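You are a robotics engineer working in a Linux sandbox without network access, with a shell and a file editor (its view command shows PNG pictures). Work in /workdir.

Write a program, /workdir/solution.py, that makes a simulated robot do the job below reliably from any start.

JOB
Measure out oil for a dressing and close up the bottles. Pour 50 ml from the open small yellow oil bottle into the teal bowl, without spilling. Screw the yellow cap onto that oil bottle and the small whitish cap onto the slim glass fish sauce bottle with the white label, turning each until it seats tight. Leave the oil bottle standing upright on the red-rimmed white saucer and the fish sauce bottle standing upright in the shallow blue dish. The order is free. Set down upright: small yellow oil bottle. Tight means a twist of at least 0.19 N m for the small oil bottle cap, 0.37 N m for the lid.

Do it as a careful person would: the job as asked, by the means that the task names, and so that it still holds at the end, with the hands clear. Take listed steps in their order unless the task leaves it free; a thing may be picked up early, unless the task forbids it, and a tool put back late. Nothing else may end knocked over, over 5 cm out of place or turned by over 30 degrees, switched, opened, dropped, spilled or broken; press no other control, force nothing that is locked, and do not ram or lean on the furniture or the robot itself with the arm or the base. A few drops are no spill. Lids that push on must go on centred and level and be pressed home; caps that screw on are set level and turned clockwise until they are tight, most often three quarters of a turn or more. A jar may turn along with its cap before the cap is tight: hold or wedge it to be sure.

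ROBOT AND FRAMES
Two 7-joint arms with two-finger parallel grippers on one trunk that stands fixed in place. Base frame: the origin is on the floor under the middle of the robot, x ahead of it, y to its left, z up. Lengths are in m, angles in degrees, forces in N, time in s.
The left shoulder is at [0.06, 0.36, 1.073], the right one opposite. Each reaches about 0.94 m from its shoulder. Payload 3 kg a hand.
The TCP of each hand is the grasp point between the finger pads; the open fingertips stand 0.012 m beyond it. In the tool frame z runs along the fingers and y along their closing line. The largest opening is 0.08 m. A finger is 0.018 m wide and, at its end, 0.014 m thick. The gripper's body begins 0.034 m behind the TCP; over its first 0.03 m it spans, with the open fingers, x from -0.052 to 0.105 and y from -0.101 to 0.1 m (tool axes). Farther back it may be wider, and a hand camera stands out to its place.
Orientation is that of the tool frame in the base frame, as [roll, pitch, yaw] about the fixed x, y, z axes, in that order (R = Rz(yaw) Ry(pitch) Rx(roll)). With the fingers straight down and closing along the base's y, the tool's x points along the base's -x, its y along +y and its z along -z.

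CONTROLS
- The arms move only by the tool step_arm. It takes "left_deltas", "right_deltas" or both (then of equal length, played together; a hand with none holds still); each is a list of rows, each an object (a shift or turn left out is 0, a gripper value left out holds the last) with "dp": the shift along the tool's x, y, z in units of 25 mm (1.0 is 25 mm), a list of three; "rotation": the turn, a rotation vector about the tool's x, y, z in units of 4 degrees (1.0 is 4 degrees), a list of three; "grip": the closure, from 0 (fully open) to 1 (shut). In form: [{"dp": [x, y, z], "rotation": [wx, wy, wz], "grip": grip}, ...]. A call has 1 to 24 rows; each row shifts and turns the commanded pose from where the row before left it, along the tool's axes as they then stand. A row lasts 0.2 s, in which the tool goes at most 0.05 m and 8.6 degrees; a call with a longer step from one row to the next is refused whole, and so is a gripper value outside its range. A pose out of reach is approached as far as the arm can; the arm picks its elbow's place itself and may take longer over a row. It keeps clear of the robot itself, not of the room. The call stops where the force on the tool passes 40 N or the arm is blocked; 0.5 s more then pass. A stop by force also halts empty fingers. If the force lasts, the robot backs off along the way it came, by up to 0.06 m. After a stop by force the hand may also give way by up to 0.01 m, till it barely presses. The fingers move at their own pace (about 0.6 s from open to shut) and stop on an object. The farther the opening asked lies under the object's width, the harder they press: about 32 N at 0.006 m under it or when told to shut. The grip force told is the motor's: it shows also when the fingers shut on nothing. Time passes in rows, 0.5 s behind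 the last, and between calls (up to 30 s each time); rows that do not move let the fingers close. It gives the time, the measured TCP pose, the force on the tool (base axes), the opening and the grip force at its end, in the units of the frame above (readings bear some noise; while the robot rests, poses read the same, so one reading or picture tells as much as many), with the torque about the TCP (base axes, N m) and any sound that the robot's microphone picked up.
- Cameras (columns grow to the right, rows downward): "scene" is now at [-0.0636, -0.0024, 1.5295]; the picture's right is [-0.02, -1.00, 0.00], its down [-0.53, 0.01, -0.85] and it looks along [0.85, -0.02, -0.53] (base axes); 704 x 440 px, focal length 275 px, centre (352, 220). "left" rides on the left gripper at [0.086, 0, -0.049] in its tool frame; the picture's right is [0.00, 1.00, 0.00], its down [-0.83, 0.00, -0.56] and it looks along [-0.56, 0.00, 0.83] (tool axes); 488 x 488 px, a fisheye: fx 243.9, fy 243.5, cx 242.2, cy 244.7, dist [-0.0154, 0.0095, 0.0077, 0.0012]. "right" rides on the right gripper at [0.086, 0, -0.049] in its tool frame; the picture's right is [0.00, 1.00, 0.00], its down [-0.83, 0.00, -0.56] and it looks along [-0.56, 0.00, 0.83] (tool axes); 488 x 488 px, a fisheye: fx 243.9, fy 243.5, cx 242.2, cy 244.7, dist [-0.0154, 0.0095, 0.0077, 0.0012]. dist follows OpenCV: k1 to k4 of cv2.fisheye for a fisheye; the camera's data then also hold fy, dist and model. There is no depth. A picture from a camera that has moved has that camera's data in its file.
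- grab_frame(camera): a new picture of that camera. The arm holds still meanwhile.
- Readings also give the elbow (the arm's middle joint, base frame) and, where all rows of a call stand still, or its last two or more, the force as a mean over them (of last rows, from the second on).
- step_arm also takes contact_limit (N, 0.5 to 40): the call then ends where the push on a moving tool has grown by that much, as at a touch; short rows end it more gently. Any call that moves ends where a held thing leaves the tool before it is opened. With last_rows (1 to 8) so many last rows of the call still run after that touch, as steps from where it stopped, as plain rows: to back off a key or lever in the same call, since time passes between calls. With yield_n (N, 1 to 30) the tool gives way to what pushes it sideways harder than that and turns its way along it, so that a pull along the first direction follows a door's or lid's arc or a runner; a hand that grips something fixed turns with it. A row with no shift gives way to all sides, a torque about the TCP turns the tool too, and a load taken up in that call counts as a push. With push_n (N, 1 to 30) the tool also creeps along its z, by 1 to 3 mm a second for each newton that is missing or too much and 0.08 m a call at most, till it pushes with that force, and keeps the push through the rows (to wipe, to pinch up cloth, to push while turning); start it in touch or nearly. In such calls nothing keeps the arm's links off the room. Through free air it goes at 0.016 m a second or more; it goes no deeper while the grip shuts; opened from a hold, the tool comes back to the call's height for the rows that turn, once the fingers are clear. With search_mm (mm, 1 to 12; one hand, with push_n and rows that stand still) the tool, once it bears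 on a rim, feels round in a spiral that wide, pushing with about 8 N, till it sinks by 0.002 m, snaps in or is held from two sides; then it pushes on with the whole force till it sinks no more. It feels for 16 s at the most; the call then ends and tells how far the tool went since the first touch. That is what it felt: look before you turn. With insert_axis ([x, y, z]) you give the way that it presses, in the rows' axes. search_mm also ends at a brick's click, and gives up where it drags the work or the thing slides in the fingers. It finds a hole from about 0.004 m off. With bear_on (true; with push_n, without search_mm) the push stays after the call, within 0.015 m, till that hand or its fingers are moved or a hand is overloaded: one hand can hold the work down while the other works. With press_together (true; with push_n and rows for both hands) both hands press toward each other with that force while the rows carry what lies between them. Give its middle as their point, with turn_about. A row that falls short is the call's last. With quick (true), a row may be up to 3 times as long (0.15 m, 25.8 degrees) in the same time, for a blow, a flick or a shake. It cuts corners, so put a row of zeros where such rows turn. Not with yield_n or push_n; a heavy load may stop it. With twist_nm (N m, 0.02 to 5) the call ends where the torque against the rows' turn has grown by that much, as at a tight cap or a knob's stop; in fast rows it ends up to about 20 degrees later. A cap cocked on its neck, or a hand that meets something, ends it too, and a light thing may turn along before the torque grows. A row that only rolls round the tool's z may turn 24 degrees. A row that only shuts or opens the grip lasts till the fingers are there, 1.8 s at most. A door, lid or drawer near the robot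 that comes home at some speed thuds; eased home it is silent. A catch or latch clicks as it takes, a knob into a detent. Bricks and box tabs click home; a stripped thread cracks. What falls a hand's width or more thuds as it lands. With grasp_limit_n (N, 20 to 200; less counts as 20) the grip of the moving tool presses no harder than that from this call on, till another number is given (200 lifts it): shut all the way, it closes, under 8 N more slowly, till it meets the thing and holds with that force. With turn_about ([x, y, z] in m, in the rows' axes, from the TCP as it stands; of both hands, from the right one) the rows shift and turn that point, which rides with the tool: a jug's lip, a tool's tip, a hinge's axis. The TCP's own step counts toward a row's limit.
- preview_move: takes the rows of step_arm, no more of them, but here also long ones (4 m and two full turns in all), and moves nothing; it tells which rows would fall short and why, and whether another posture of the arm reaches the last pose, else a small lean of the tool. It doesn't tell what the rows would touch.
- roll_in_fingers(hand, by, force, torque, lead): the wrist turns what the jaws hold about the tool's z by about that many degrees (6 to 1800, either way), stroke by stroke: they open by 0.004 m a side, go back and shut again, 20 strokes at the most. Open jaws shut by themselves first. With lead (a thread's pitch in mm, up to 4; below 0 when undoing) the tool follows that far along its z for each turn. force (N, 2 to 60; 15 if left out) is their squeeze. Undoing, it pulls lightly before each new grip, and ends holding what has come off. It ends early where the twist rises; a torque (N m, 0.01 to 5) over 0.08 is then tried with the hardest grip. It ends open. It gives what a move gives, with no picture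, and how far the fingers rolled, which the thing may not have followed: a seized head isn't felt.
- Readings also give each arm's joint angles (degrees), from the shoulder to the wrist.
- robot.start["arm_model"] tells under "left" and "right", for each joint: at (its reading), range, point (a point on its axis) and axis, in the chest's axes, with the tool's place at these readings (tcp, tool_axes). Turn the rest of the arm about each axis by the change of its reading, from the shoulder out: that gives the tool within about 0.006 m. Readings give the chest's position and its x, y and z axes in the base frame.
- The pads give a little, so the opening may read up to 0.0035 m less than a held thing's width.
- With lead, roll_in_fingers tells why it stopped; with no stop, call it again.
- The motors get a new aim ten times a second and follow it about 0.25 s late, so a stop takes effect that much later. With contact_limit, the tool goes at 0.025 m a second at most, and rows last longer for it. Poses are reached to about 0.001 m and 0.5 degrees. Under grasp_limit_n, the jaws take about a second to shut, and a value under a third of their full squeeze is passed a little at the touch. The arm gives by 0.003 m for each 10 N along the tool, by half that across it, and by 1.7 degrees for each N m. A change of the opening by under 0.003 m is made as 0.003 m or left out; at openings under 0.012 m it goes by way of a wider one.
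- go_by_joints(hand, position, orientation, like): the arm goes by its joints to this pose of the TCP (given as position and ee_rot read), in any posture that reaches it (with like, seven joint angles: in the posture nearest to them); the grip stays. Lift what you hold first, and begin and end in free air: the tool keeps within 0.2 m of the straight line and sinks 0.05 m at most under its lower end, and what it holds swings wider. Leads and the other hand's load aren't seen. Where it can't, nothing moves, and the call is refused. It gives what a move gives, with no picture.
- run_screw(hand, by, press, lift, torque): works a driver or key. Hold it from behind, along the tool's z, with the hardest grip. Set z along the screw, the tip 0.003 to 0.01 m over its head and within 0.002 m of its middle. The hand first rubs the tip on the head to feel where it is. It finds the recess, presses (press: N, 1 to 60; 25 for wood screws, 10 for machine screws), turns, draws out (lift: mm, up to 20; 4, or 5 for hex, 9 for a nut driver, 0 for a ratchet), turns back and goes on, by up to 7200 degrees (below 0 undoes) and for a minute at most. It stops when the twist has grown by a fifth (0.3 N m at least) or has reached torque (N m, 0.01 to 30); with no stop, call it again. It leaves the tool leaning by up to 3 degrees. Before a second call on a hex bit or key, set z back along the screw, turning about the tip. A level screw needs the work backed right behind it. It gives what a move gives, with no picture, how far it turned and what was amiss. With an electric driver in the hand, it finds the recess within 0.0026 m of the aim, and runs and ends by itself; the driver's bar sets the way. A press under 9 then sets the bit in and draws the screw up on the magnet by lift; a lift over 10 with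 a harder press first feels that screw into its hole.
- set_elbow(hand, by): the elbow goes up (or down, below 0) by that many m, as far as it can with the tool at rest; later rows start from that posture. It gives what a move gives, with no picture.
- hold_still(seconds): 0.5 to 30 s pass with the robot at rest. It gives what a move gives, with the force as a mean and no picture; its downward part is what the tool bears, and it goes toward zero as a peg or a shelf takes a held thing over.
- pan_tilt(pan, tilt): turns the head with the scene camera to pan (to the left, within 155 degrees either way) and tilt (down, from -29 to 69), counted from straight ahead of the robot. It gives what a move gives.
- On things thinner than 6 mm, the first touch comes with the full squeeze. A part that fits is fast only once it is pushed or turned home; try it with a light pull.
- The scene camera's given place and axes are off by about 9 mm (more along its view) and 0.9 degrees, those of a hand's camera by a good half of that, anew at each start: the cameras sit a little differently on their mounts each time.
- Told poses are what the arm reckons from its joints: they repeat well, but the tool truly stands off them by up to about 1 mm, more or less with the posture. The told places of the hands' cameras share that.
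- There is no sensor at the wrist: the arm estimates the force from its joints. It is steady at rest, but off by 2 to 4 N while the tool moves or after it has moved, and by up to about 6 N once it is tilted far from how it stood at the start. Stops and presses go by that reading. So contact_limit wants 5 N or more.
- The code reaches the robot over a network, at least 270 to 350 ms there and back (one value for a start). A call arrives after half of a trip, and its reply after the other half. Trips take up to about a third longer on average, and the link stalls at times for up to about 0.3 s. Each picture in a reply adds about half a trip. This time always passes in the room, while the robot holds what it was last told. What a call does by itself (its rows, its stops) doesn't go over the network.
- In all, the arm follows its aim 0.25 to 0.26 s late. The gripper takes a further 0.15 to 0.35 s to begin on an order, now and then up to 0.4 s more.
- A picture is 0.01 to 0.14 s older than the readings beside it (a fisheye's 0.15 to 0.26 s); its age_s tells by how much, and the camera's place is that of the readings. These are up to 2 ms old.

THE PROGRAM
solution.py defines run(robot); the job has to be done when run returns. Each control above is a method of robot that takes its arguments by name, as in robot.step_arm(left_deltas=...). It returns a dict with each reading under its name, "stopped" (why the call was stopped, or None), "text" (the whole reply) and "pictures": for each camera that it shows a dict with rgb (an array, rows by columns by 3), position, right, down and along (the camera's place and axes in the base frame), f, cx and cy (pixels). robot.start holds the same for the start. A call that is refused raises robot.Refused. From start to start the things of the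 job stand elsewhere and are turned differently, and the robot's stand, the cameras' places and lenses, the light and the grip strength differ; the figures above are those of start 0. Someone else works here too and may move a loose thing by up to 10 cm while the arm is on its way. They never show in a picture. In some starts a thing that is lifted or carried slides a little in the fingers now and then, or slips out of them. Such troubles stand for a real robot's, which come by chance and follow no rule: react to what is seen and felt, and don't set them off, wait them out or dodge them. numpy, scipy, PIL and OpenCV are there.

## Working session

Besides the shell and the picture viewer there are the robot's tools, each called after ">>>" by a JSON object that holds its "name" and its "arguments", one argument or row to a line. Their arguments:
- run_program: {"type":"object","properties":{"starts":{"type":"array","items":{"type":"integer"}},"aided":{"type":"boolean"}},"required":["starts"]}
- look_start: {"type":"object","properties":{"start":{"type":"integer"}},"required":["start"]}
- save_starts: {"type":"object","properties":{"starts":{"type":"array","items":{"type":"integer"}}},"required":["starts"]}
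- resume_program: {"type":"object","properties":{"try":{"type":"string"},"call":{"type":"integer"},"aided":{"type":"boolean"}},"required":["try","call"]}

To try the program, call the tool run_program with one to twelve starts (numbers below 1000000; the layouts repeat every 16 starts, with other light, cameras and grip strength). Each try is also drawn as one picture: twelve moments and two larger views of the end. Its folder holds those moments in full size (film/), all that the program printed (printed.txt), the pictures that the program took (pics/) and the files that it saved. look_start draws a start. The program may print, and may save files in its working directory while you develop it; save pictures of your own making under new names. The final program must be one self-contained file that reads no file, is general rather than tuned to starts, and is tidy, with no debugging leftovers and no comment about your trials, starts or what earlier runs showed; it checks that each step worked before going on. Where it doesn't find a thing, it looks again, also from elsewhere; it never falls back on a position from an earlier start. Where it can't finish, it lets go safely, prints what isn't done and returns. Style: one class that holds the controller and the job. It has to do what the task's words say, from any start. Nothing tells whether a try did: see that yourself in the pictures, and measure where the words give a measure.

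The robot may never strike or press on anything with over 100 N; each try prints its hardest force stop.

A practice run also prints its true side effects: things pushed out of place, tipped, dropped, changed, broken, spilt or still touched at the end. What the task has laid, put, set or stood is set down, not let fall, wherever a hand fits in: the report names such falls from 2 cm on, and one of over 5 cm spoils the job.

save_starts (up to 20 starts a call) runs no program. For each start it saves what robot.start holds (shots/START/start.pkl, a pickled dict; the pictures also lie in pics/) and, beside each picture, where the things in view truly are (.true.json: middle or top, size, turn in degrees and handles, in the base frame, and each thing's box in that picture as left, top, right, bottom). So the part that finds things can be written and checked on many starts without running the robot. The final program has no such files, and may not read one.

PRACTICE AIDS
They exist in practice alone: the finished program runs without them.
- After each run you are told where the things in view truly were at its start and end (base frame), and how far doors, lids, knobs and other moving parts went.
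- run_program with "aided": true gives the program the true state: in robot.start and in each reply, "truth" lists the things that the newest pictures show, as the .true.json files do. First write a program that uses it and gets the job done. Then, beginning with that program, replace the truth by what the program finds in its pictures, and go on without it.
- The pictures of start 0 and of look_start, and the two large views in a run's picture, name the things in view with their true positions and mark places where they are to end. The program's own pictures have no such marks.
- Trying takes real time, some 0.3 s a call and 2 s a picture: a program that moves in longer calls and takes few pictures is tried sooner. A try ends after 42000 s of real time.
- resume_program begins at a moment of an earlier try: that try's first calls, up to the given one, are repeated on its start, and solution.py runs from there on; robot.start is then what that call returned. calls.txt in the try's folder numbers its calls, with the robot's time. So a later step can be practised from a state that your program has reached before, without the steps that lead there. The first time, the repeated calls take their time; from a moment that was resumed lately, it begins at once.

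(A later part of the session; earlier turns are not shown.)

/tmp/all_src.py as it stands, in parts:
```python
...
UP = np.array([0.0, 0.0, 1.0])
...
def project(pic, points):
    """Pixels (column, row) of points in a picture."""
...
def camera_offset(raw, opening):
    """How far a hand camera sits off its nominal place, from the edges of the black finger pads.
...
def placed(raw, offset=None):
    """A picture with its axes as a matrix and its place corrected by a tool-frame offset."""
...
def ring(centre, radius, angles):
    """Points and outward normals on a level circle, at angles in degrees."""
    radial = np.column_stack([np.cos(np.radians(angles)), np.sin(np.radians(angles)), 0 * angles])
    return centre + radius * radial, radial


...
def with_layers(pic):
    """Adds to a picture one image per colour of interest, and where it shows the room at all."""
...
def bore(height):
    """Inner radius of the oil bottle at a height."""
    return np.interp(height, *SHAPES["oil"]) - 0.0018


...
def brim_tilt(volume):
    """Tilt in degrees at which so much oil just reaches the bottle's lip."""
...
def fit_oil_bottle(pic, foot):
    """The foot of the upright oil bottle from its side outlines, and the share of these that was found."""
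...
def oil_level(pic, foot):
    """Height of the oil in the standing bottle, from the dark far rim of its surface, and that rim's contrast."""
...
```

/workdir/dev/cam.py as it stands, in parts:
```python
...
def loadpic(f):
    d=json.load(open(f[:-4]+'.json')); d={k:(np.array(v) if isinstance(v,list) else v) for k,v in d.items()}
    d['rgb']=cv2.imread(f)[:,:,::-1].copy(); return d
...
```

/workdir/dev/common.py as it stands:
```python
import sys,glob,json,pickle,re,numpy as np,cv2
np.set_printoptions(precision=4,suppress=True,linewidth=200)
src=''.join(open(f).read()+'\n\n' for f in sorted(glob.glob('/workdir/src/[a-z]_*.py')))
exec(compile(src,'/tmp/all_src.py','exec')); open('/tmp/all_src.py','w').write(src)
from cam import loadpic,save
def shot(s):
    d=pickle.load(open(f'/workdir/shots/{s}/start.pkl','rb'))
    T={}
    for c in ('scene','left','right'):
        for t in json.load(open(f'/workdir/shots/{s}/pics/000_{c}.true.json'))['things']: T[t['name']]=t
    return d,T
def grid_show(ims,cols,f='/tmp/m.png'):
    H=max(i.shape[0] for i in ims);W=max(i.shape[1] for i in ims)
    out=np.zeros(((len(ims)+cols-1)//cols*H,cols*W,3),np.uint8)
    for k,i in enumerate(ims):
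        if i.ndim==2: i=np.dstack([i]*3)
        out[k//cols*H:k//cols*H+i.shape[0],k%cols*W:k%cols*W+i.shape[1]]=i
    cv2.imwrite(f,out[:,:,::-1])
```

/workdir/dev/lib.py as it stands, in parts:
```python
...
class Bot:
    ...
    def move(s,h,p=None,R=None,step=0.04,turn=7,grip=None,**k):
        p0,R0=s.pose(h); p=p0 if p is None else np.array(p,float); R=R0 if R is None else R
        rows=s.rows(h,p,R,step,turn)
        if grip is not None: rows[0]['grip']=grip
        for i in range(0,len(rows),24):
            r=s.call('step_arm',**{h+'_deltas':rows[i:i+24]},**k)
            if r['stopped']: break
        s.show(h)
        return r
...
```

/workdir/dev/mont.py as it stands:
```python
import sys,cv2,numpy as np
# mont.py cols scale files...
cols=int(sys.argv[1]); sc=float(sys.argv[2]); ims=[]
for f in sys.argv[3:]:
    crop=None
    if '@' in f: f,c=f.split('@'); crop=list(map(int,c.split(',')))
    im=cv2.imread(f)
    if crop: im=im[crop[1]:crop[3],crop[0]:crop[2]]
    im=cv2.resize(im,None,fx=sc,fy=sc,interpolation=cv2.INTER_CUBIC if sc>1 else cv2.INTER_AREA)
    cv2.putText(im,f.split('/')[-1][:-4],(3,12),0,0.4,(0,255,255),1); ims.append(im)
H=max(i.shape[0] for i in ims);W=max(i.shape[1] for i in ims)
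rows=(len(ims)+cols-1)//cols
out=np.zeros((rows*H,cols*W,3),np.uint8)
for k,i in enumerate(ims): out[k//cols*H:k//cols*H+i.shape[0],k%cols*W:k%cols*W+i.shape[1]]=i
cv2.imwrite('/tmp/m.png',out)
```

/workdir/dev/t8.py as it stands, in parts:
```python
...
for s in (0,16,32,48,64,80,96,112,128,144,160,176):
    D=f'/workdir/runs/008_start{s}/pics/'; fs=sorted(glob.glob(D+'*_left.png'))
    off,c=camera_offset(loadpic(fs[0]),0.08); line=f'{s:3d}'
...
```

>>> {"name": "run_program", "arguments": {
  "starts": [0,16,32,48,64,80,96,112,128,144,160,176],
  "aided": true
}}

```text
start 0: the program ran to its end; ended at 74 s after 47 calls; force stops 0; side effects: none; picture: runs/009_start0/film.png
truly, at the start (base frame, m): fish sauce bottle middle [0.726, -0.148, 1.004], turned 133.0 degrees; shallow dish middle [0.702, -0.275, 0.935], turned -84.0 degrees; small oil bottle middle [0.784, 0.139, 1.043], turned -130.0 degrees; cheese bowl middle [0.815, -0.03, 0.948], turned -95.0 degrees; saucer middle [0.757, 0.45, 0.927], turned -124.0 degrees; lid middle [0.635, -0.15, 0.929], turned -95.0 degrees
truly, at the end (base frame, m): fish sauce bottle middle [0.726, -0.148, 1.004], turned 133.0 degrees; shallow dish middle [0.702, -0.275, 0.935], turned -84.0 degrees; small oil bottle middle [0.784, 0.14, 1.043], turned -128.0 degrees; cheese bowl middle [0.815, -0.03, 0.948], turned -95.0 degrees; saucer middle [0.757, 0.45, 0.927], turned -124.0 degrees; small oil bottle cap middle [0.702, 0.175, 0.927], turned -95.0 degrees; lid middle [0.635, -0.15, 0.929], turned -95.0 degrees; annatto tub middle [1.027, -0.139, 1.163], turned -95.0 degrees; annatto tub lid middle [1.027, -0.139, 1.191], turned -95.0 degrees; storage box lid middle [1.019, -0.233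, 1.134], turned -95.0 degrees; tall plastic tub middle [1.023, 0.058, 1.056], turned -95.0 degrees; storage box middle [1.019, -0.233, 1.025], turned -95.0 degrees; tall tub lid middle [1.023, 0.058, 1.196], turned -95.0 degrees; colander middle [0.836, 0.094, 0.606], turned -95.0 degrees
wall 1010 lv 0.1517 (-3.0 2: -0.0) (4.0 10: 27.0)

start 16: the program ran to its end; ended at 83 s after 47 calls; force stops 0; side effects: none; picture: runs/009_start16/film.png
truly, at the start (base frame, m): fish sauce bottle middle [0.726, -0.148, 1.004], turned 133.0 degrees; shallow dish middle [0.702, -0.275, 0.935], turned -84.0 degrees; small oil bottle middle [0.784, 0.139, 1.043], turned -130.0 degrees; cheese bowl middle [0.815, -0.03, 0.948], turned -95.0 degrees; saucer middle [0.757, 0.45, 0.927], turned -124.0 degrees
truly, at the end (base frame, m): fish sauce bottle middle [0.726, -0.148, 1.004], turned 133.0 degrees; shallow dish middle [0.702, -0.275, 0.935], turned -84.0 degrees; small oil bottle middle [0.784, 0.14, 1.043], turned -124.0 degrees; cheese bowl middle [0.815, -0.03, 0.948], turned -95.0 degrees; saucer middle [0.757, 0.45, 0.927], turned -124.0 degrees; small oil bottle cap middle [0.702, 0.175, 0.927], turned -95.0 degrees; lid middle [0.635, -0.15, 0.929], turned -95.0 degrees; annatto tub middle [1.027, -0.139, 1.163], turned -95.0 degrees; annatto tub lid middle [1.027, -0.139, 1.191], turned -95.0 degrees; storage box lid middle [1.019, -0.233, 1.134], turned -95.0 degrees; tall plastic tub middle [1.023, 0.058, 1.056], turned -95.0 degrees; storage box middle [1.019, -0.233, 1.025], turned -95.0 degrees; tall tub lid middle [1.023, 0.058, 1.196], turned -95.0 degrees; colander middle [0.836, 0.094, 0.606], turned -95.0 degrees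; blender plug middle [1.098, 0.457, 0.941], turned 167.0 degrees
wall 1538 lv 0.1331 (3.0 10: 10.8) (3.0 15: 12.7)

start 32: the program ran to its end; ended at 71 s after 47 calls; force stops 0; side effects: none; picture: runs/009_start32/film.png
truly, at the start (base frame, m): fish sauce bottle middle [0.726, -0.148, 1.004], turned 133.0 degrees; shallow dish middle [0.703, -0.274, 0.935], turned -84.0 degrees; small oil bottle middle [0.784, 0.139, 1.043], turned -130.0 degrees; cheese bowl middle [0.815, -0.03, 0.948], turned -95.0 degrees; saucer middle [0.757, 0.451, 0.927], turned -124.0 degrees; small oil bottle cap middle [0.702, 0.175, 0.927], turned -95.0 degrees
truly, at the end (base frame, m): fish sauce bottle middle [0.726, -0.148, 1.004], turned 133.0 degrees; shallow dish middle [0.703, -0.274, 0.935], turned -84.0 degrees; small oil bottle middle [0.786, 0.138, 1.043], turned -129.0 degrees; cheese bowl middle [0.815, -0.03, 0.948], turned -95.0 degrees; saucer middle [0.757, 0.451, 0.927], turned -124.0 degrees; small oil bottle cap middle [0.702, 0.175, 0.927], turned -95.0 degrees; lid middle [0.635, -0.15, 0.929], turned -95.0 degrees; annatto tub middle [1.027, -0.138, 1.163], turned -95.0 degrees; annatto tub lid middle [1.027, -0.138, 1.191], turned -95.0 degrees; storage box lid middle [1.019, -0.232, 1.134], turned -95.0 degrees; tall plastic tub middle [1.023, 0.058, 1.056], turned -95.0 degrees; storage box middle [1.019, -0.232, 1.025], turned -95.0 degrees; tall tub lid middle [1.023, 0.058, 1.196], turned -95.0 degrees; colander middle [0.836, 0.094, 0.606], turned -95.0 degrees
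wall 930 lv 0.1446 (4.0 5: 10.7) (4.0 10: 17.3)

start 48: the program ran to its end; ended at 74 s after 47 calls; force stops 0; side effects: none; picture: runs/009_start48/film.png
truly, at the start (base frame, m): fish sauce bottle middle [0.726, -0.148, 1.004], turned 133.0 degrees; shallow dish middle [0.703, -0.274, 0.935], turned -84.0 degrees; small oil bottle middle [0.784, 0.139, 1.043], turned -130.0 degrees; cheese bowl middle [0.815, -0.03, 0.948], turned -95.0 degrees; saucer middle [0.757, 0.451, 0.927], turned -124.0 degrees; lid middle [0.635, -0.15, 0.929], turned -95.0 degrees; small oil bottle cap middle [0.702, 0.175, 0.927], turned -95.0 degrees
truly, at the end (base frame, m): fish sauce bottle middle [0.726, -0.148, 1.004], turned 133.0 degrees; shallow dish middle [0.703, -0.274, 0.935], turned -84.0 degrees; small oil bottle middle [0.785, 0.139, 1.043], turned -129.0 degrees; cheese bowl middle [0.815, -0.03, 0.948], turned -95.0 degrees; saucer middle [0.757, 0.451, 0.927], turned -124.0 degrees; small oil bottle cap middle [0.702, 0.175, 0.927], turned -95.0 degrees; lid middle [0.635, -0.15, 0.929], turned -95.0 degrees; annatto tub middle [1.027, -0.138, 1.163], turned -95.0 degrees; annatto tub lid middle [1.027, -0.138, 1.191], turned -95.0 degrees; storage box lid middle [1.019, -0.232, 1.134], turned -95.0 degrees; tall plastic tub middle [1.023, 0.058, 1.056], turned -95.0 degrees; storage box middle [1.019, -0.232, 1.025], turned -95.0 degrees; tall tub lid middle [1.023, 0.058, 1.196], turned -95.0 degrees; colander middle [0.836, 0.094, 0.606], turned -95.0 degrees
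wall 813 lv 0.1375 (5.0 5: 24.4) (5.0 2: 16.3)

start 64: the program ran to its end; ended at 77 s after 47 calls; force stops 0; side effects: none; picture: runs/009_start64/film.png
truly, at the start (base frame, m): fish sauce bottle middle [0.726, -0.148, 1.004], turned 133.0 degrees; shallow dish middle [0.702, -0.275, 0.935], turned -84.0 degrees; small oil bottle middle [0.784, 0.139, 1.043], turned -130.0 degrees; cheese bowl middle [0.815, -0.03, 0.948], turned -95.0 degrees; saucer middle [0.757, 0.45, 0.927], turned -124.0 degrees; lid middle [0.635, -0.15, 0.929], turned -95.0 degrees; small oil bottle cap middle [0.702, 0.175, 0.927], turned -95.0 degrees
truly, at the end (base frame, m): fish sauce bottle middle [0.726, -0.148, 1.004], turned 133.0 degrees; shallow dish middle [0.702, -0.275, 0.935], turned -84.0 degrees; small oil bottle middle [0.785, 0.139, 1.043], turned -128.0 degrees; cheese bowl middle [0.815, -0.03, 0.948], turned -95.0 degrees; saucer middle [0.757, 0.45, 0.927], turned -124.0 degrees; small oil bottle cap middle [0.702, 0.175, 0.927], turned -95.0 degrees; lid middle [0.635, -0.15, 0.929], turned -95.0 degrees; annatto tub middle [1.027, -0.139, 1.163], turned -95.0 degrees; annatto tub lid middle [1.027, -0.139, 1.191], turned -95.0 degrees; storage box lid middle [1.019, -0.233, 1.134], turned -95.0 degrees; tall plastic tub middle [1.023, 0.058, 1.056], turned -95.0 degrees; storage box middle [1.019, -0.233, 1.025], turned -95.0 degrees; tall tub lid middle [1.023, 0.058, 1.196], turned -95.0 degrees; colander middle [0.836, 0.094, 0.606], turned -95.0 degrees
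wall 1172 lv 0.1551 (3.5 10: 14.7) (3.5 5: 9.6)

start 80: the program ran to its end; ended at 75 s after 47 calls; force stops 0; side effects: none; picture: runs/009_start80/film.png
truly, at the start (base frame, m): fish sauce bottle middle [0.726, -0.148, 1.004], turned 133.0 degrees; shallow dish middle [0.703, -0.274, 0.935], turned -84.0 degrees; small oil bottle middle [0.784, 0.139, 1.043], turned -130.0 degrees; cheese bowl middle [0.815, -0.03, 0.948], turned -95.0 degrees; saucer middle [0.757, 0.451, 0.927], turned -124.0 degrees; lid middle [0.635, -0.15, 0.929], turned -95.0 degrees
truly, at the end (base frame, m): fish sauce bottle middle [0.726, -0.148, 1.004], turned 133.0 degrees; shallow dish middle [0.703, -0.274, 0.935], turned -84.0 degrees; small oil bottle middle [0.789, 0.136, 1.043], turned -122.0 degrees; cheese bowl middle [0.815, -0.03, 0.948], turned -95.0 degrees; saucer middle [0.757, 0.451, 0.927], turned -124.0 degrees; small oil bottle cap middle [0.702, 0.175, 0.927], turned -95.0 degrees; lid middle [0.635, -0.15, 0.929], turned -95.0 degrees; annatto tub middle [1.027, -0.138, 1.163], turned -95.0 degrees; annatto tub lid middle [1.027, -0.138, 1.191], turned -95.0 degrees; storage box lid middle [1.019, -0.232, 1.134], turned -95.0 degrees; tall plastic tub middle [1.023, 0.058, 1.056], turned -95.0 degrees; storage box middle [1.019, -0.232, 1.025], turned -95.0 degrees; tall tub lid middle [1.023, 0.058, 1.196], turned -95.0 degrees; colander middle [0.836, 0.094, 0.606], turned -95.0 degrees
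wall 1031 lv 0.1596 (4.0 10: 20.3) (4.0 2: 9.2)

start 96: the program ran to its end; ended at 77 s after 47 calls; force stops 0; side effects: none; picture: runs/009_start96/film.png
truly, at the start (base frame, m): fish sauce bottle middle [0.726, -0.148, 1.004], turned 133.0 degrees; shallow dish middle [0.703, -0.274, 0.935], turned -84.0 degrees; small oil bottle middle [0.784, 0.139, 1.043], turned -130.0 degrees; cheese bowl middle [0.815, -0.03, 0.948], turned -95.0 degrees; saucer middle [0.757, 0.451, 0.927], turned -124.0 degrees; lid middle [0.635, -0.15, 0.929], turned -95.0 degrees
truly, at the end (base frame, m): fish sauce bottle middle [0.726, -0.148, 1.004], turned 133.0 degrees; shallow dish middle [0.703, -0.274, 0.935], turned -84.0 degrees; small oil bottle middle [0.784, 0.14, 1.043], turned -130.0 degrees; cheese bowl middle [0.815, -0.03, 0.948], turned -95.0 degrees; saucer middle [0.757, 0.451, 0.927], turned -124.0 degrees; small oil bottle cap middle [0.702, 0.175, 0.927], turned -95.0 degrees; lid middle [0.635, -0.15, 0.929], turned -95.0 degrees; annatto tub middle [1.027, -0.138, 1.163], turned -95.0 degrees; annatto tub lid middle [1.027, -0.138, 1.191], turned -95.0 degrees; storage box lid middle [1.019, -0.232, 1.134], turned -95.0 degrees; tall plastic tub middle [1.023, 0.058, 1.056], turned -95.0 degrees; storage box middle [1.019, -0.232, 1.025], turned -95.0 degrees; tall tub lid middle [1.023, 0.058, 1.196], turned -95.0 degrees; colander middle [0.836, 0.094, 0.606], turned -95.0 degrees
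wall 1579 lv 0.1681 (3.0 10: 3.2) (5.0 5: 15.8)

start 112: the program ran to its end; ended at 72 s after 47 calls; force stops 0; side effects: none; picture: runs/009_start112/film.png
truly, at the start (base frame, m): fish sauce bottle middle [0.726, -0.148, 1.004], turned 133.0 degrees; shallow dish middle [0.702, -0.275, 0.935], turned -84.0 degrees; small oil bottle middle [0.784, 0.139, 1.043], turned -130.0 degrees; cheese bowl middle [0.815, -0.03, 0.948], turned -95.0 degrees; saucer middle [0.757, 0.45, 0.927], turned -124.0 degrees
truly, at the end (base frame, m): fish sauce bottle middle [0.726, -0.148, 1.004], turned 133.0 degrees; shallow dish middle [0.702, -0.275, 0.935], turned -84.0 degrees; small oil bottle middle [0.783, 0.14, 1.043], turned -129.0 degrees; cheese bowl middle [0.815, -0.03, 0.948], turned -95.0 degrees; saucer middle [0.757, 0.45, 0.927], turned -124.0 degrees; small oil bottle cap middle [0.702, 0.175, 0.927], turned -95.0 degrees; lid middle [0.635, -0.15, 0.929], turned -95.0 degrees; annatto tub middle [1.027, -0.139, 1.163], turned -95.0 degrees; annatto tub lid middle [1.027, -0.139, 1.191], turned -95.0 degrees; storage box lid middle [1.019, -0.233, 1.134], turned -95.0 degrees; tall plastic tub middle [1.023, 0.058, 1.056], turned -95.0 degrees; storage box middle [1.019, -0.233, 1.025], turned -95.0 degrees; tall tub lid middle [1.023, 0.058, 1.196], turned -95.0 degrees; colander middle [0.836, 0.094, 0.606], turned -95.0 degrees
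wall 1042 lv 0.1509 (6.0 2: 19.3) (3.0 5: 3.1)

start 128: the program ran to its end; ended at 76 s after 47 calls; force stops 0; side effects: none; picture: runs/009_start128/film.png
truly, at the start (base frame, m): fish sauce bottle middle [0.726, -0.148, 1.004], turned 133.0 degrees; shallow dish middle [0.703, -0.274, 0.935], turned -84.0 degrees; small oil bottle middle [0.784, 0.139, 1.043], turned -130.0 degrees; cheese bowl middle [0.815, -0.03, 0.948], turned -95.0 degrees; saucer middle [0.757, 0.451, 0.927], turned -124.0 degrees; small oil bottle cap middle [0.702, 0.175, 0.927], turned -95.0 degrees
truly, at the end (base frame, m): fish sauce bottle middle [0.726, -0.148, 1.004], turned 133.0 degrees; shallow dish middle [0.703, -0.274, 0.935], turned -84.0 degrees; small oil bottle middle [0.784, 0.141, 1.043], turned -129.0 degrees; cheese bowl middle [0.815, -0.03, 0.948], turned -95.0 degrees; saucer middle [0.757, 0.451, 0.927], turned -124.0 degrees; small oil bottle cap middle [0.702, 0.175, 0.927], turned -95.0 degrees; lid middle [0.635, -0.15, 0.929], turned -95.0 degrees; annatto tub middle [1.027, -0.138, 1.163], turned -95.0 degrees; annatto tub lid middle [1.027, -0.138, 1.191], turned -95.0 degrees; storage box lid middle [1.019, -0.232, 1.134], turned -95.0 degrees; tall plastic tub middle [1.023, 0.058, 1.056], turned -95.0 degrees; storage box middle [1.019, -0.232, 1.025], turned -95.0 degrees; tall tub lid middle [1.023, 0.058, 1.196], turned -95.0 degrees
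wall 1645 lv 0.1760 (4.0 10: -0.3) (3.0 10: 2.9)

start 144: the program ran to its end; ended at 74 s after 47 calls; force stops 0; side effects: none; picture: runs/009_start144/film.png
truly, at the start (base frame, m): fish sauce bottle middle [0.726, -0.148, 1.004], turned 133.0 degrees; shallow dish middle [0.703, -0.274, 0.935], turned -84.0 degrees; small oil bottle middle [0.784, 0.139, 1.043], turned -130.0 degrees; cheese bowl middle [0.815, -0.03, 0.948], turned -95.0 degrees; saucer middle [0.757, 0.451, 0.927], turned -124.0 degrees; lid middle [0.635, -0.15, 0.929], turned -95.0 degrees
truly, at the end (base frame, m): fish sauce bottle middle [0.726, -0.148, 1.004], turned 133.0 degrees; shallow dish middle [0.703, -0.274, 0.935], turned -84.0 degrees; small oil bottle middle [0.784, 0.141, 1.043], turned -129.0 degrees; cheese bowl middle [0.815, -0.03, 0.948], turned -95.0 degrees; saucer middle [0.757, 0.451, 0.927], turned -124.0 degrees; small oil bottle cap middle [0.702, 0.175, 0.927], turned -95.0 degrees; lid middle [0.635, -0.15, 0.929], turned -95.0 degrees; annatto tub middle [1.027, -0.138, 1.163], turned -95.0 degrees; annatto tub lid middle [1.027, -0.138, 1.191], turned -95.0 degrees; storage box lid middle [1.019, -0.232, 1.134], turned -95.0 degrees; tall plastic tub middle [1.023, 0.058, 1.056], turned -95.0 degrees; storage box middle [1.019, -0.232, 1.025], turned -95.0 degrees; tall tub lid middle [1.023, 0.058, 1.196], turned -95.0 degrees; colander middle [0.836, 0.094, 0.606], turned -95.0 degrees; blender plug middle [1.098, 0.457, 0.941], turned 167.0 degrees
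wall 1052 lv 0.1300 (4.0 10: 26.4) (3.5 15: 33.5)

start 160: the program ran to its end; ended at 74 s after 47 calls; force stops 0; side effects: none; picture: runs/009_start160/film.png
truly, at the start (base frame, m): fish sauce bottle middle [0.726, -0.148, 1.004], turned 133.0 degrees; shallow dish middle [0.703, -0.274, 0.935], turned -84.0 degrees; small oil bottle middle [0.784, 0.139, 1.043], turned -130.0 degrees; cheese bowl middle [0.815, -0.03, 0.948], turned -95.0 degrees; saucer middle [0.757, 0.451, 0.927], turned -124.0 degrees
truly, at the end (base frame, m): fish sauce bottle middle [0.726, -0.148, 1.004], turned 133.0 degrees; shallow dish middle [0.703, -0.274, 0.935], turned -84.0 degrees; small oil bottle middle [0.785, 0.14, 1.043], turned -129.0 degrees; cheese bowl middle [0.815, -0.03, 0.948], turned -95.0 degrees; saucer middle [0.757, 0.451, 0.927], turned -124.0 degrees; small oil bottle cap middle [0.702, 0.175, 0.927], turned -95.0 degrees; lid middle [0.635, -0.15, 0.929], turned -95.0 degrees; annatto tub middle [1.027, -0.138, 1.163], turned -95.0 degrees; annatto tub lid middle [1.027, -0.138, 1.191], turned -95.0 degrees; storage box lid middle [1.019, -0.232, 1.134], turned -95.0 degrees; tall plastic tub middle [1.023, 0.058, 1.056], turned -95.0 degrees; storage box middle [1.019, -0.232, 1.025], turned -95.0 degrees; tall tub lid middle [1.023, 0.058, 1.196], turned -95.0 degrees
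wall 1745 lv 0.1686 (4.0 5: 4.2) (2.5 15: 4.2)

start 176: the program ran to its end; ended at 78 s after 47 calls; force stops 0; side effects: none; picture: runs/009_start176/film.png
truly, at the start (base frame, m): fish sauce bottle middle [0.726, -0.148, 1.004], turned 133.0 degrees; shallow dish middle [0.702, -0.275, 0.935], turned -84.0 degrees; small oil bottle middle [0.784, 0.139, 1.043], turned -130.0 degrees; cheese bowl middle [0.815, -0.03, 0.948], turned -95.0 degrees; saucer middle [0.757, 0.45, 0.927], turned -124.0 degrees; lid middle [0.635, -0.15, 0.929], turned -95.0 degrees
truly, at the end (base frame, m): fish sauce bottle middle [0.726, -0.148, 1.004], turned 133.0 degrees; shallow dish middle [0.702, -0.275, 0.935], turned -84.0 degrees; small oil bottle middle [0.784, 0.138, 1.043], turned -129.0 degrees; cheese bowl middle [0.815, -0.03, 0.948], turned -95.0 degrees; saucer middle [0.757, 0.45, 0.927], turned -124.0 degrees; small oil bottle cap middle [0.702, 0.175, 0.927], turned -95.0 degrees; lid middle [0.635, -0.15, 0.929], turned -95.0 degrees; annatto tub middle [1.027, -0.139, 1.163], turned -95.0 degrees; annatto tub lid middle [1.027, -0.139, 1.191], turned -95.0 degrees; storage box lid middle [1.019, -0.233, 1.134], turned -95.0 degrees; tall plastic tub middle [1.023, 0.058, 1.056], turned -95.0 degrees; storage box middle [1.019, -0.233, 1.025], turned -95.0 degrees; tall tub lid middle [1.023, 0.058, 1.196], turned -95.0 degrees; colander middle [0.836, 0.094, 0.606], turned -95.0 degrees
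wall 1016 lv 0.1383 (3.5 15: 20.3) (4.5 10: 24.1)
```

```bash
cd /workdir/runs; for s in 0 128; do echo == $s; grep -E 'wall|GAUGE|POUR' 009_start$s/log.txt | sed -E 's/ None \[\]//; s/step_arm/s/' | cut -c1-90 | tr '\n' ';'; echo; done
```

```text
== 0
1 go_by_joints t 4.2 wall 10.6;2 s t 7.6 wall 10.8;3 s t 9.2 wall 4.9;GAUGE [0.7832 0.1413 0.92  ] 0.9895833333333334 0.1533766025616397 0.1275186538696289 539.;5 s t 11.1 wall 4.0;GAUGE [0.7837 0.1404 0.92  ] 0.8333333333333334 0.15165059317502252 0.18044614791870117 53;POUR -3 2 79.03048931642692;7 s t 13.1 wall 5.1;8 s t 15.5 wall 10.1;10 s t 17.4 wall 7.5;11 s t 18.4 wall 5.2;13 s t 23.0 wall 32.2;15 s t 26.6 wall 213.0;17 s t 30.1 wall 16.8;19 s t 31.8 wall 6.5;20 s t 33.1 wall 6.5;21 s t 35.4 wall 10.0;22 s t 36.6 wall 4.7;GAUGE [0.785  0.1394 0.92  ] 0.9375 0.1516517278347678 0.17644929885864258 532.90305169709;POUR 4 10 79.03032462418527;25 s t 39.0 wall 5.2;26 s t 41.0 wall 8.6;28 s t 42.9 wall 8.4;29 s t 44.0 wall 5.9;31 s t 48.5 wall 43.1;33 s t 53.6 wall 268.6;35 s t 57.1 wall 158.2;37 s t 58.8 wall 6.7;38 s t 60.6 wall 9.1 stopped in row 3 (left hand): the force on the tool changed by as muc;39 s t 62.0 wall 6.5;40 s t 63.2 wall 4.6;GAUGE [0.7848 0.1388 0.92  ] 0.8958333333333334 0.14406990679305764 0.16814708709716797 50;43 hold_still t 66.7 wall 7.2;44 hold_still t 69.0 wall 7.2;45 hold_still t 71.3 wall 8.6;46 hold_still t 73.7 wall 10.3;GAUGE [0.7846 0.139  0.92  ] 0.9479166666666666 0.1443182289278682 0.1640949249267578 506.;
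== 128
1 go_by_joints t 4.2 wall 10.7;2 s t 7.2 wall 6.7;3 s t 8.8 wall 4.2;GAUGE [0.7834 0.1419 0.92  ] 0.8958333333333334 0.17665310253384572 0.12176322937011719 61;5 s t 10.8 wall 4.7;GAUGE [0.7835 0.1413 0.92  ] 0.8958333333333334 0.17597838184673673 0.14928817749023438 61;POUR 4 10 73.51424475696979;7 s t 12.9 wall 5.2;8 s t 14.5 wall 4.6;10 s t 16.5 wall 6.7;11 s t 17.6 wall 4.6;13 s t 22.2 wall 21.4;15 s t 27.4 wall 333.6;17 s t 30.9 wall 197.9;19 s t 32.6 wall 22.0;20 s t 33.9 wall 19.9;21 s t 36.6 wall 17.1;22 s t 38.1 wall 6.2;GAUGE [0.784  0.1426 0.92  ] 1.0 0.1760720441855897 0.15746116638183594 618.0963338344859;POUR 3 10 73.48566377058751;25 s t 40.8 wall 6.3;26 s t 42.4 wall 6.9;28 s t 44.2 wall 7.4;29 s t 45.3 wall 6.0;31 s t 49.8 wall 58.6;33 s t 54.9 wall 314.5;35 s t 58.5 wall 204.1;37 s t 60.2 wall 22.9;38 s t 61.9 wall 29.1 stopped in row 3 (left hand): the force on the tool changed by as mu;39 s t 63.3 wall 24.2;40 s t 64.8 wall 23.1;GAUGE [0.7835 0.1421 0.92  ] 0.9895833333333334 0.17512204445886512 0.14699125289916992 61;43 hold_still t 68.4 wall 26.5;44 hold_still t 70.8 wall 24.9;45 hold_still t 73.2 wall 24.9;46 hold_still t 75.5 wall 25.2;GAUGE [0.7834 0.1425 0.92  ] 0.9895833333333334 0.17512662248930788 0.14792871475219727 61;
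```

```bash
cd /workdir; cat > dev/t9.py <<'EOF'
from common import *
from scipy.interpolate import RegularGridInterpolator
PLAN={0:[(-3,2),(4,10)],16:[(3,10),(3,15)],32:[(4,5),(4,10)],48:[(5,5),(5,2)],64:[(3.5,10),(3.5,5)],80:[(4,10),(4,2)],96:[(3,10),(5,5)],
112:[(6,2),(3,5)],128:[(4,10),(3,10)],144:[(4,10),(3.5,15)],160:[(4,5),(2.5,15)],176:[(3.5,15),(4.5,10)]}
D=[]
for s,pl in PLAN.items():
    L=open(f'/workdir/runs/009_start{s}/log.txt').read()
    V=[float(l.split()[-1]) for l in L.split('\n') if l.startswith('GAUGE')][1:]
    for k,(o,n) in enumerate(pl): D.append((s,k,V[k],o,n,V[k]-V[k+1]))
H=np.linspace(0.002,0.246,300); Rr=bore(H)
def held(t,head):
    t=np.radians(t); x=np.clip((Rr[-1]-(0.246-H)/np.tan(t)-np.asarray(head)[...,None]/np.sin(t))/Rr,-1,1)
    return np.mean(Rr**2*(np.arccos(x)-x*np.sqrt(1-x*x)),-1)*np.ptp(H)*1e6
heads=np.linspace(-0.03,0.03,121); ts=np.arange(55,100,0.5); vs=np.arange(250,680,2.)
HT=RegularGridInterpolator((ts,vs),np.array([np.interp(vs,held(t,heads),heads) for t in ts])*1000,bounds_error=False,fill_value=None)
def sim(x,V,o,n,dt=0.):
    brim=brim_tilt(V); top=brim+o
    seq=[brim-8]+list(np.linspace(brim-8,top,6)[1:])+[top]*n+[top-3,top-7,top-11,top-14]
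    T=np.interp(np.arange(0,len(seq)-1,0.5),np.arange(len(seq)),seq)+dt; v=V; t=T[0]
    for a in T:
        t+=(a-t)*min(1,0.1/max(x[3],0.1))
        v-=0.1*x[0]*(max(0,HT((t,v))-x[1])/5)**x[2]
    return V-v
if __name__=='__main__':
  for fix in (None,):
    r=least_squares(lambda x:[(sim(x,*d[2:5])-d[5])/(2+0.15*d[5]) for d in D],[8,3,1.5,0.2],loss='soft_l1',diff_step=1e-3)
    print(r.x,r.cost)
    for d in D:
        p=sim(r.x,*d[2:5]); e=least_squares(lambda y:sim(r.x,*d[2:5],y[0])-d[5],[0.01],diff_step=None).x[0]
        print(d[0],d[1],'V %.0f over %.1f n %d head %.1f got %.1f model %.1f  dtilt %.2f'%(d[2],d[3],d[4],HT((brim_tilt(d[2])+d[3],d[2])),d[5],p,e))
EOF
cd dev; python t9.py
```

```text
[ 6.8881  2.4787  2.1762 -0.1512] 7.659219594083477
0 0 V 533 over -3.0 n 2 head -6.3 got -0.0 model 0.0  dtilt 0.01
0 1 V 533 over 4.0 n 10 head 8.9 got 27.0 model 19.2  dtilt 0.55
16 0 V 467 over 3.0 n 10 head 7.1 got 10.8 model 10.1  dtilt 0.07
16 1 V 456 over 3.0 n 15 head 7.1 got 12.7 model 13.9  dtilt -0.10
32 0 V 508 over 4.0 n 5 head 9.2 got 10.7 model 12.9  dtilt -0.25
32 1 V 497 over 4.0 n 10 head 9.3 got 17.3 model 21.7  dtilt -0.32
48 0 V 483 over 5.0 n 5 head 11.7 got 24.4 model 24.7  dtilt -0.03
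48 1 V 458 over 5.0 n 2 head 11.8 got 16.3 model 14.1  dtilt 0.26
64 0 V 545 over 3.5 n 10 head 7.5 got 14.7 model 12.0  dtilt 0.25
64 1 V 530 over 3.5 n 5 head 7.8 got 9.6 model 7.8  dtilt 0.23
80 0 V 561 over 4.0 n 10 head 8.2 got 20.3 model 15.1  dtilt 0.43
80 1 V 541 over 4.0 n 2 head 8.7 got 9.2 model 5.7  dtilt 0.63
96 0 V 592 over 3.0 n 10 head 5.3 got 3.2 model 3.6  dtilt -0.08
96 1 V 588 over 5.0 n 5 head 9.3 got 15.8 model 12.7  dtilt 0.36
112 0 V 530 over 6.0 n 2 head 13.6 got 19.3 model 20.5  dtilt -0.12
112 1 V 511 over 3.0 n 5 head 6.9 got 3.1 model 5.2  dtilt -0.42
128 0 V 618 over 4.0 n 10 head 6.3 got -0.3 model 6.3  dtilt -2.43
128 1 V 618 over 3.0 n 10 head 4.6 got 2.9 model 2.0  dtilt 0.25
144 0 V 456 over 4.0 n 10 head 9.5 got 26.4 model 23.1  dtilt 0.21
144 1 V 429 over 3.5 n 15 head 8.4 got 33.5 model 22.0  dtilt 0.63
160 0 V 594 over 4.0 n 5 head 7.1 got 4.2 model 5.7  dtilt -0.33
160 1 V 589 over 2.5 n 15 head 4.4 got 4.2 model 2.4  dtilt 0.34
176 0 V 485 over 3.5 n 15 head 8.2 got 20.3 model 20.5  dtilt -0.01
176 1 V 465 over 4.5 n 10 head 10.6 got 24.1 model 30.8  dtilt -0.41
```

```bash
cd /workdir/runs; for s in 144 176 32 80; do echo == $s; grep -A1 -E '^(8|11|13|19|20|26|29|31|37|38) ' 009_start$s/log.txt | grep left | cut -c8-140; done | head -48; P(){ ls $1/pics/*_$2.png | sed -n "$3p"; }; L=""; for s in 144 80; do for k in 4 6 7 11; do L="$L $(P 009_start$s left $k)"; done; done; python ../dev/mont.py 4 0.75 $L
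```

```text
== 144
 [0.7818, 0.1442, 1.0201] [-39.8, -90.0, 169.7] [-0.3, 4.9, 3.8] [0.04, 0.29, -0.49] 0.061 26.5 [4.5, 30.0, 5.3, 104.8, 127.8, 56.1, 
 [0.7977, 0.139, 1.0463] [-176.1, -89.9, -53.6] [-0.6, 4.2, -4.9] [-0.12, 0.0, -0.4] 0.061 26.9 [5.1, 29.8, 5.6, 101.0, 126.6, 52.8, 
 [0.7978, 0.1353, 1.0101] [-145.2, -16.3, -84.7] [-1.2, 3.2, -4.1] [-0.58, -0.11, -0.06] 0.0611 27.5 [42.5, 33.6, -27.0, 98.2, 38.2, 
 [0.7808, 0.1441, 1.0259] [12.6, -90.0, 117.3] [-1.6, 3.9, -4.1] [-0.02, 0.17, -0.27] 0.061 26.5 [0.6, 29.5, 9.8, 104.9, 126.6, 54.4,
_arm t 33.8 wall 10.0 stopped in row 3 (left hand): the force on the tool changed by as much as was asked; the commanded pose now lie
 [0.7808, 0.1445, 1.0203] [163.5, -90.0, -33.7] [-0.2, 3.2, -3.3] [-0.09, 0.03, -0.44] 0.061 26.9 [0.5, 30.1, 9.8, 104.9, 126.8, 54.9
 [0.7815, 0.1438, 1.0212] [-19.9, -89.8, 150.1] [-0.7, 3.8, 1.6] [-0.13, -0.16, -0.36] 0.0599 28.5 [0.4, 30.1, 10.1, 104.8, 127.3, 54
 [0.798, 0.1398, 1.0456] [163.0, -90.0, -32.7] [-0.8, 3.7, -4.9] [-0.13, 0.16, -0.24] 0.0599 28.2 [1.0, 30.3, 10.3, 100.8, 125.5, 51.
 [0.799, 0.1354, 1.0096] [-145.2, -15.5, -85.1] [-0.3, 2.2, -4.4] [-0.25, -0.05, 0.13] 0.0601 28.6 [41.1, 33.4, -25.6, 98.2, 34.9, 15
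 [0.7812, 0.1446, 1.0256] [87.0, -89.9, 42.8] [-0.9, 3.6, -3.9] [-0.04, 0.05, -0.4] 0.0599 27.8 [-5.3, 30.3, 16.6, 104.5, 125.0, 52.4
_arm t 61.0 wall 7.6 stopped in row 3 (left hand): the force on the tool changed by as much as was asked; the commanded pose now lies
 [0.7819, 0.1438, 1.0212] [2.3, -90.0, 128.0] [-0.1, 3.9, -2.4] [-0.12, -0.16, -0.4] 0.0599 28.2 [-5.2, 30.9, 16.6, 104.4, 125.8, 52.
== 176
 [0.7811, 0.1442, 1.0191] [127.5, -89.9, 2.5] [0.1, -0.2, -0.1] [-0.23, -0.22, 0.15] 0.0627 23.4 [5.2, 29.9, 4.5, 105.1, 128.2, 56.3,
 [0.7975, 0.1388, 1.0452] [-72.4, -89.8, -157.6] [-1.6, -0.5, -4.9] [-0.27, -0.32, 0.15] 0.0618 26.4 [5.7, 30.0, 4.7, 101.0, 126.8, 5
 [0.7984, 0.1366, 1.0125] [-145.0, -17.2, -84.9] [-0.8, 0.8, -5.5] [-0.25, -0.21, 0.13] 0.0618 26.7 [41.9, 33.2, -26.3, 98.3, 40.1, 1
 [0.7805, 0.1441, 1.0243] [138.4, -89.7, -8.5] [-1.2, -0.1, -4.6] [-0.1, -0.23, 0.23] 0.0618 26.9 [1.8, 29.5, 8.4, 105.0, 126.8, 54.8
 [0.7811, 0.144, 1.0189] [3.1, -89.6, 126.8] [0.2, -0.8, 0.9] [-0.22, -0.23, 0.28] 0.0618 26.6 [1.7, 30.3, 8.4, 104.9, 127.4, 55.7, 3
 [0.7824, 0.1429, 1.0208] [72.8, -90.0, 57.1] [-0.4, 0.4, -0.8] [-0.27, -0.36, 0.22] 0.0621 22.5 [1.7, 30.2, 8.7, 104.5, 127.1, 54.9,
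 [0.7973, 0.1382, 1.045] [26.3, -90.0, 104.2] [-1.1, -0.5, -6.4] [-0.41, -0.35, 0.14] 0.0611 26.5 [2.3, 30.1, 8.9, 100.9, 126.2, 51.8
 [0.7989, 0.1354, 1.0124] [-145.1, -16.5, -85.0] [-0.9, 0.4, -5.4] [-0.26, -0.13, 0.18] 0.0611 26.5 [40.8, 33.0, -25.1, 98.3, 36.7, 1
 [0.7815, 0.1433, 1.0258] [106.4, -89.9, 23.6] [-0.6, -0.8, -4.5] [-0.2, -0.23, 0.23] 0.0611 26.9 [-2.2, 29.9, 13.2, 104.6, 126.0, 53
_arm t 63.6 wall 8.7 stopped in row 3 (left hand): the force on the tool changed by as much as was asked; the commanded pose now lies
 [0.7818, 0.1423, 1.021] [-166.2, -90.0, -63.8] [-0.8, 0.0, -3.5] [-0.22, -0.19, 0.19] 0.0611 26.1 [-2.1, 30.5, 13.2, 104.4, 126.1, 5
== 32
 [0.7812, 0.1438, 1.0199] [167.7, -89.6, -37.7] [-1.7, -2.0, 0.2] [-0.13, 0.12, -0.19] 0.064 19.4 [9.1, 29.7, 0.2, 105.1, 128.8, 57.1
 [0.7978, 0.1381, 1.0457] [-42.9, -89.6, 172.8] [-2.3, 0.0, -5.4] [-0.28, -0.11, -0.17] 0.0631 24.4 [9.3, 30.0, 0.5, 101.1, 127.9, 55
 [0.7985, 0.1366, 1.013] [-145.2, -18.1, -84.6] [-1.4, -1.0, -4.1] [-0.03, -0.17, -0.03] 0.0632 25.1 [42.9, 33.6, -27.6, 97.9, 43.3, 
 [0.781, 0.1437, 1.025] [19.3, -89.6, 110.7] [0.5, 1.0, -4.4] [-0.1, 0.24, -0.38] 0.0631 25.1 [5.9, 29.3, 3.7, 105.2, 128.6, 56.7, 32
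 [0.7817, 0.143, 1.0202] [-95.7, -90.0, -134.2] [0.6, -1.1, 2.7] [-0.22, 0.06, -0.12] 0.0631 24.4 [6.0, 29.9, 3.6, 104.9, 128.4, 56.5
 [0.7827, 0.143, 1.0207] [3.7, -90.0, 126.3] [-0.8, -0.8, -0.2] [-0.13, -0.1, -0.26] 0.0637 19.9 [5.7, 29.9, 4.0, 104.7, 128.2, 56.1,
 [0.7984, 0.1387, 1.0449] [-174.7, -89.8, -55.3] [-1.2, 1.3, -5.0] [-0.18, -0.02, -0.21] 0.0633 23.3 [6.2, 30.1, 4.2, 100.8, 126.6, 5
 [0.7984, 0.1356, 1.0131] [-145.0, -17.9, -84.9] [-0.2, -0.1, -3.0] [0.0, -0.03, -0.05] 0.0634 24.5 [41.5, 33.2, -25.8, 98.1, 41.0, 1
 [0.7824, 0.1438, 1.0253] [-119.9, -89.8, -110.0] [-1.1, 0.2, -5.2] [-0.15, 0.06, -0.09] 0.0632 22.6 [2.3, 29.6, 8.0, 104.7, 127.2, 5
_arm t 58.0 wall 9.5 stopped in row 3 (left hand): the force on the tool changed by as much as was asked; the commanded pose now lies
 [0.7832, 0.1422, 1.021] [10.9, -89.8, 119.1] [-0.9, 0.5, -3.7] [-0.2, -0.1, -0.19] 0.0632 22.2 [2.2, 30.3, 8.1, 104.4, 127.6, 55.2, 
== 80
 [0.78, 0.1451, 1.0203] [45.0, -90.0, 85.1] [-2.5, -1.0, 6.2] [0.13, 0.22, -0.09] 0.0615 27.9 [8.2, 29.4, 1.0, 105.6, 129.0, 57.3, 32
 [0.7989, 0.1384, 1.0458] [43.2, -89.8, 86.9] [-3.0, -1.4, -1.5] [0.17, 0.1, 0.06] 0.0614 27.4 [8.6, 30.0, 1.4, 100.9, 127.7, 54.5, 3
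 [0.7981, 0.1359, 1.0168] [-144.7, -20.6, -85.3] [-0.3, -1.3, -2.3] [0.01, 0.21, -0.04] 0.0614 26.9 [40.4, 32.5, -24.3, 98.1, 46.5, 1
 [0.7804, 0.1457, 1.0248] [-109.0, -89.8, -120.8] [-0.7, -1.6, -1.8] [0.11, 0.04, -0.07] 0.0607 25.3 [5.3, 29.1, 4.2, 105.4, 128.1, 5
 [0.7809, 0.1451, 1.0205] [-33.1, -89.8, 162.7] [-1.3, -1.5, 5.8] [0.22, 0.27, -0.06] 0.0607 25.2 [5.2, 29.8, 4.3, 105.1, 127.8, 56.9
 [0.7839, 0.1421, 1.0201] [155.9, -90.0, -25.8] [-1.0, -2.0, 6.6] [0.15, 0.23, -0.08] 0.0597 27.9 [5.2, 30.3, 4.8, 104.3, 128.4, 56.0
 [0.7978, 0.1382, 1.0466] [-81.1, -89.8, -148.7] [-2.8, -1.2, -1.9] [0.08, 0.02, 0.12] 0.0597 27.3 [5.6, 29.9, 4.9, 101.0, 126.9, 53.
 [0.7983, 0.1364, 1.0153] [-145.3, -19.6, -84.9] [-0.8, -1.1, -1.9] [0.02, -0.02, 0.01] 0.0597 28.5 [39.6, 32.4, -23.7, 98.2, 42.6, 1
 [0.7837, 0.1421, 1.0244] [-121.4, -90.0, -108.6] [-0.6, -1.5, -1.5] [0.08, 0.11, -0.18] 0.0588 24.3 [1.8, 30.1, 8.6, 104.2, 127.1, 5
_arm t 60.6 wall 6.6 stopped in row 2 (left hand): the force on the tool changed by as much as was asked; the commanded pose now lies
```

```bash
cd /workdir/runs; P(){ ls $1/pics/*_$2.png | sed -n "$3p"; }; L=""; for k in 4 5 6 7; do L="$L $(P 009_start128 left $k)"; done; for k in 9 10 11 12; do L="$L $(P 009_start128 left $k)"; done;  for k in 2 3 4 5; do L="$L $(P 009_start128 right $k)"; done; python ../dev/mont.py 4 0.7 $L && echo ok
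```

```text
ok
```

View /tmp/m.png

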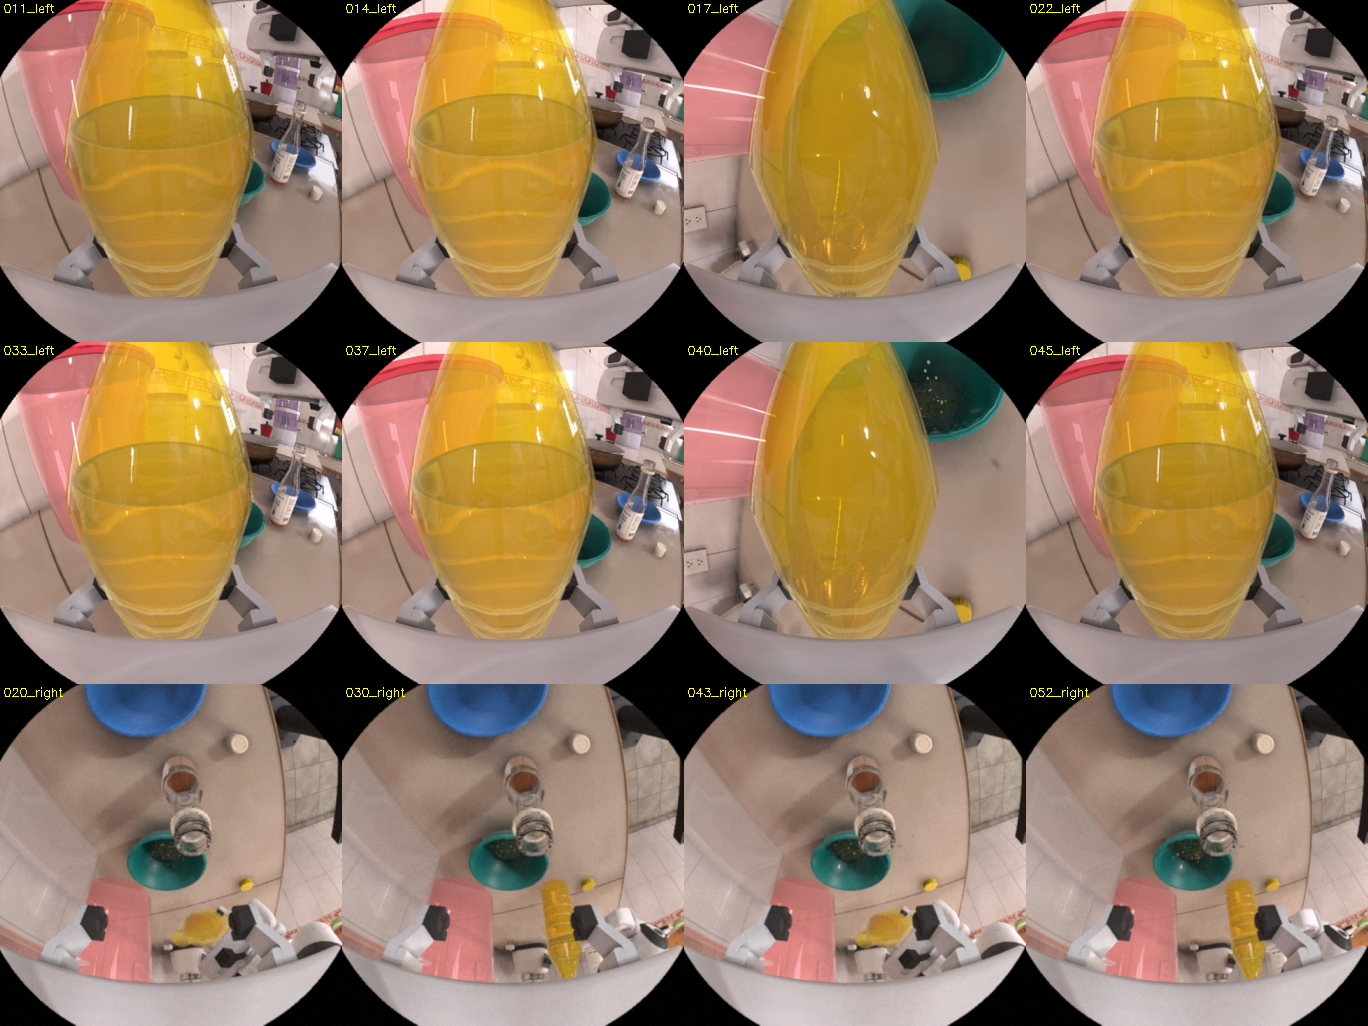

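```bash
cd /workdir; cat > dev/t10.py <<'EOF'
from common import *
ims=[]
for s in (128,96,0):
    D=f'/workdir/runs/009_start{s}/pics/'; fs=sorted(glob.glob(D+'*_left.png'))
    off,c=camera_offset(loadpic(fs[0]),0.08)
    for k in (2,7,12):
        p=with_layers(placed(loadpic(fs[k]),off)); foot,sh=fit_oil_bottle(p,np.array([0.784,0.139,0.92])); lv,c=oil_level(p,foot)
        im=cv2.resize(p['rgb'],None,fx=2,fy=2,interpolation=cv2.INTER_CUBIC)
        g=im[...,0].astype(float); uv=project(p,ring(foot+lv*UP,bore(lv),np.arange(0,360,10))[0])*2+0.5
        c0=uv.mean(0).astype(int); m=np.median(g[c0[1]-40:c0[1]+40,c0[0]-100:c0[0]+100]); im=np.dstack([np.clip(128+(g-m)*3,0,255).astype(np.uint8)]*3)
        for u in uv: cv2.circle(im,tuple(np.round(u).astype(int)),1,(255,0,0),-1)
        im=im[c0[1]-120:c0[1]+130,c0[0]-220:c0[0]+220].copy(); cv2.putText(im,'%d %.2f'%(s,lv*1000),(3,14),0,0.5,(0,255,0),1); ims.append(im)
grid_show(ims,3)
EOF
cd dev; python t10.py && echo ok
```

```text
ok
```

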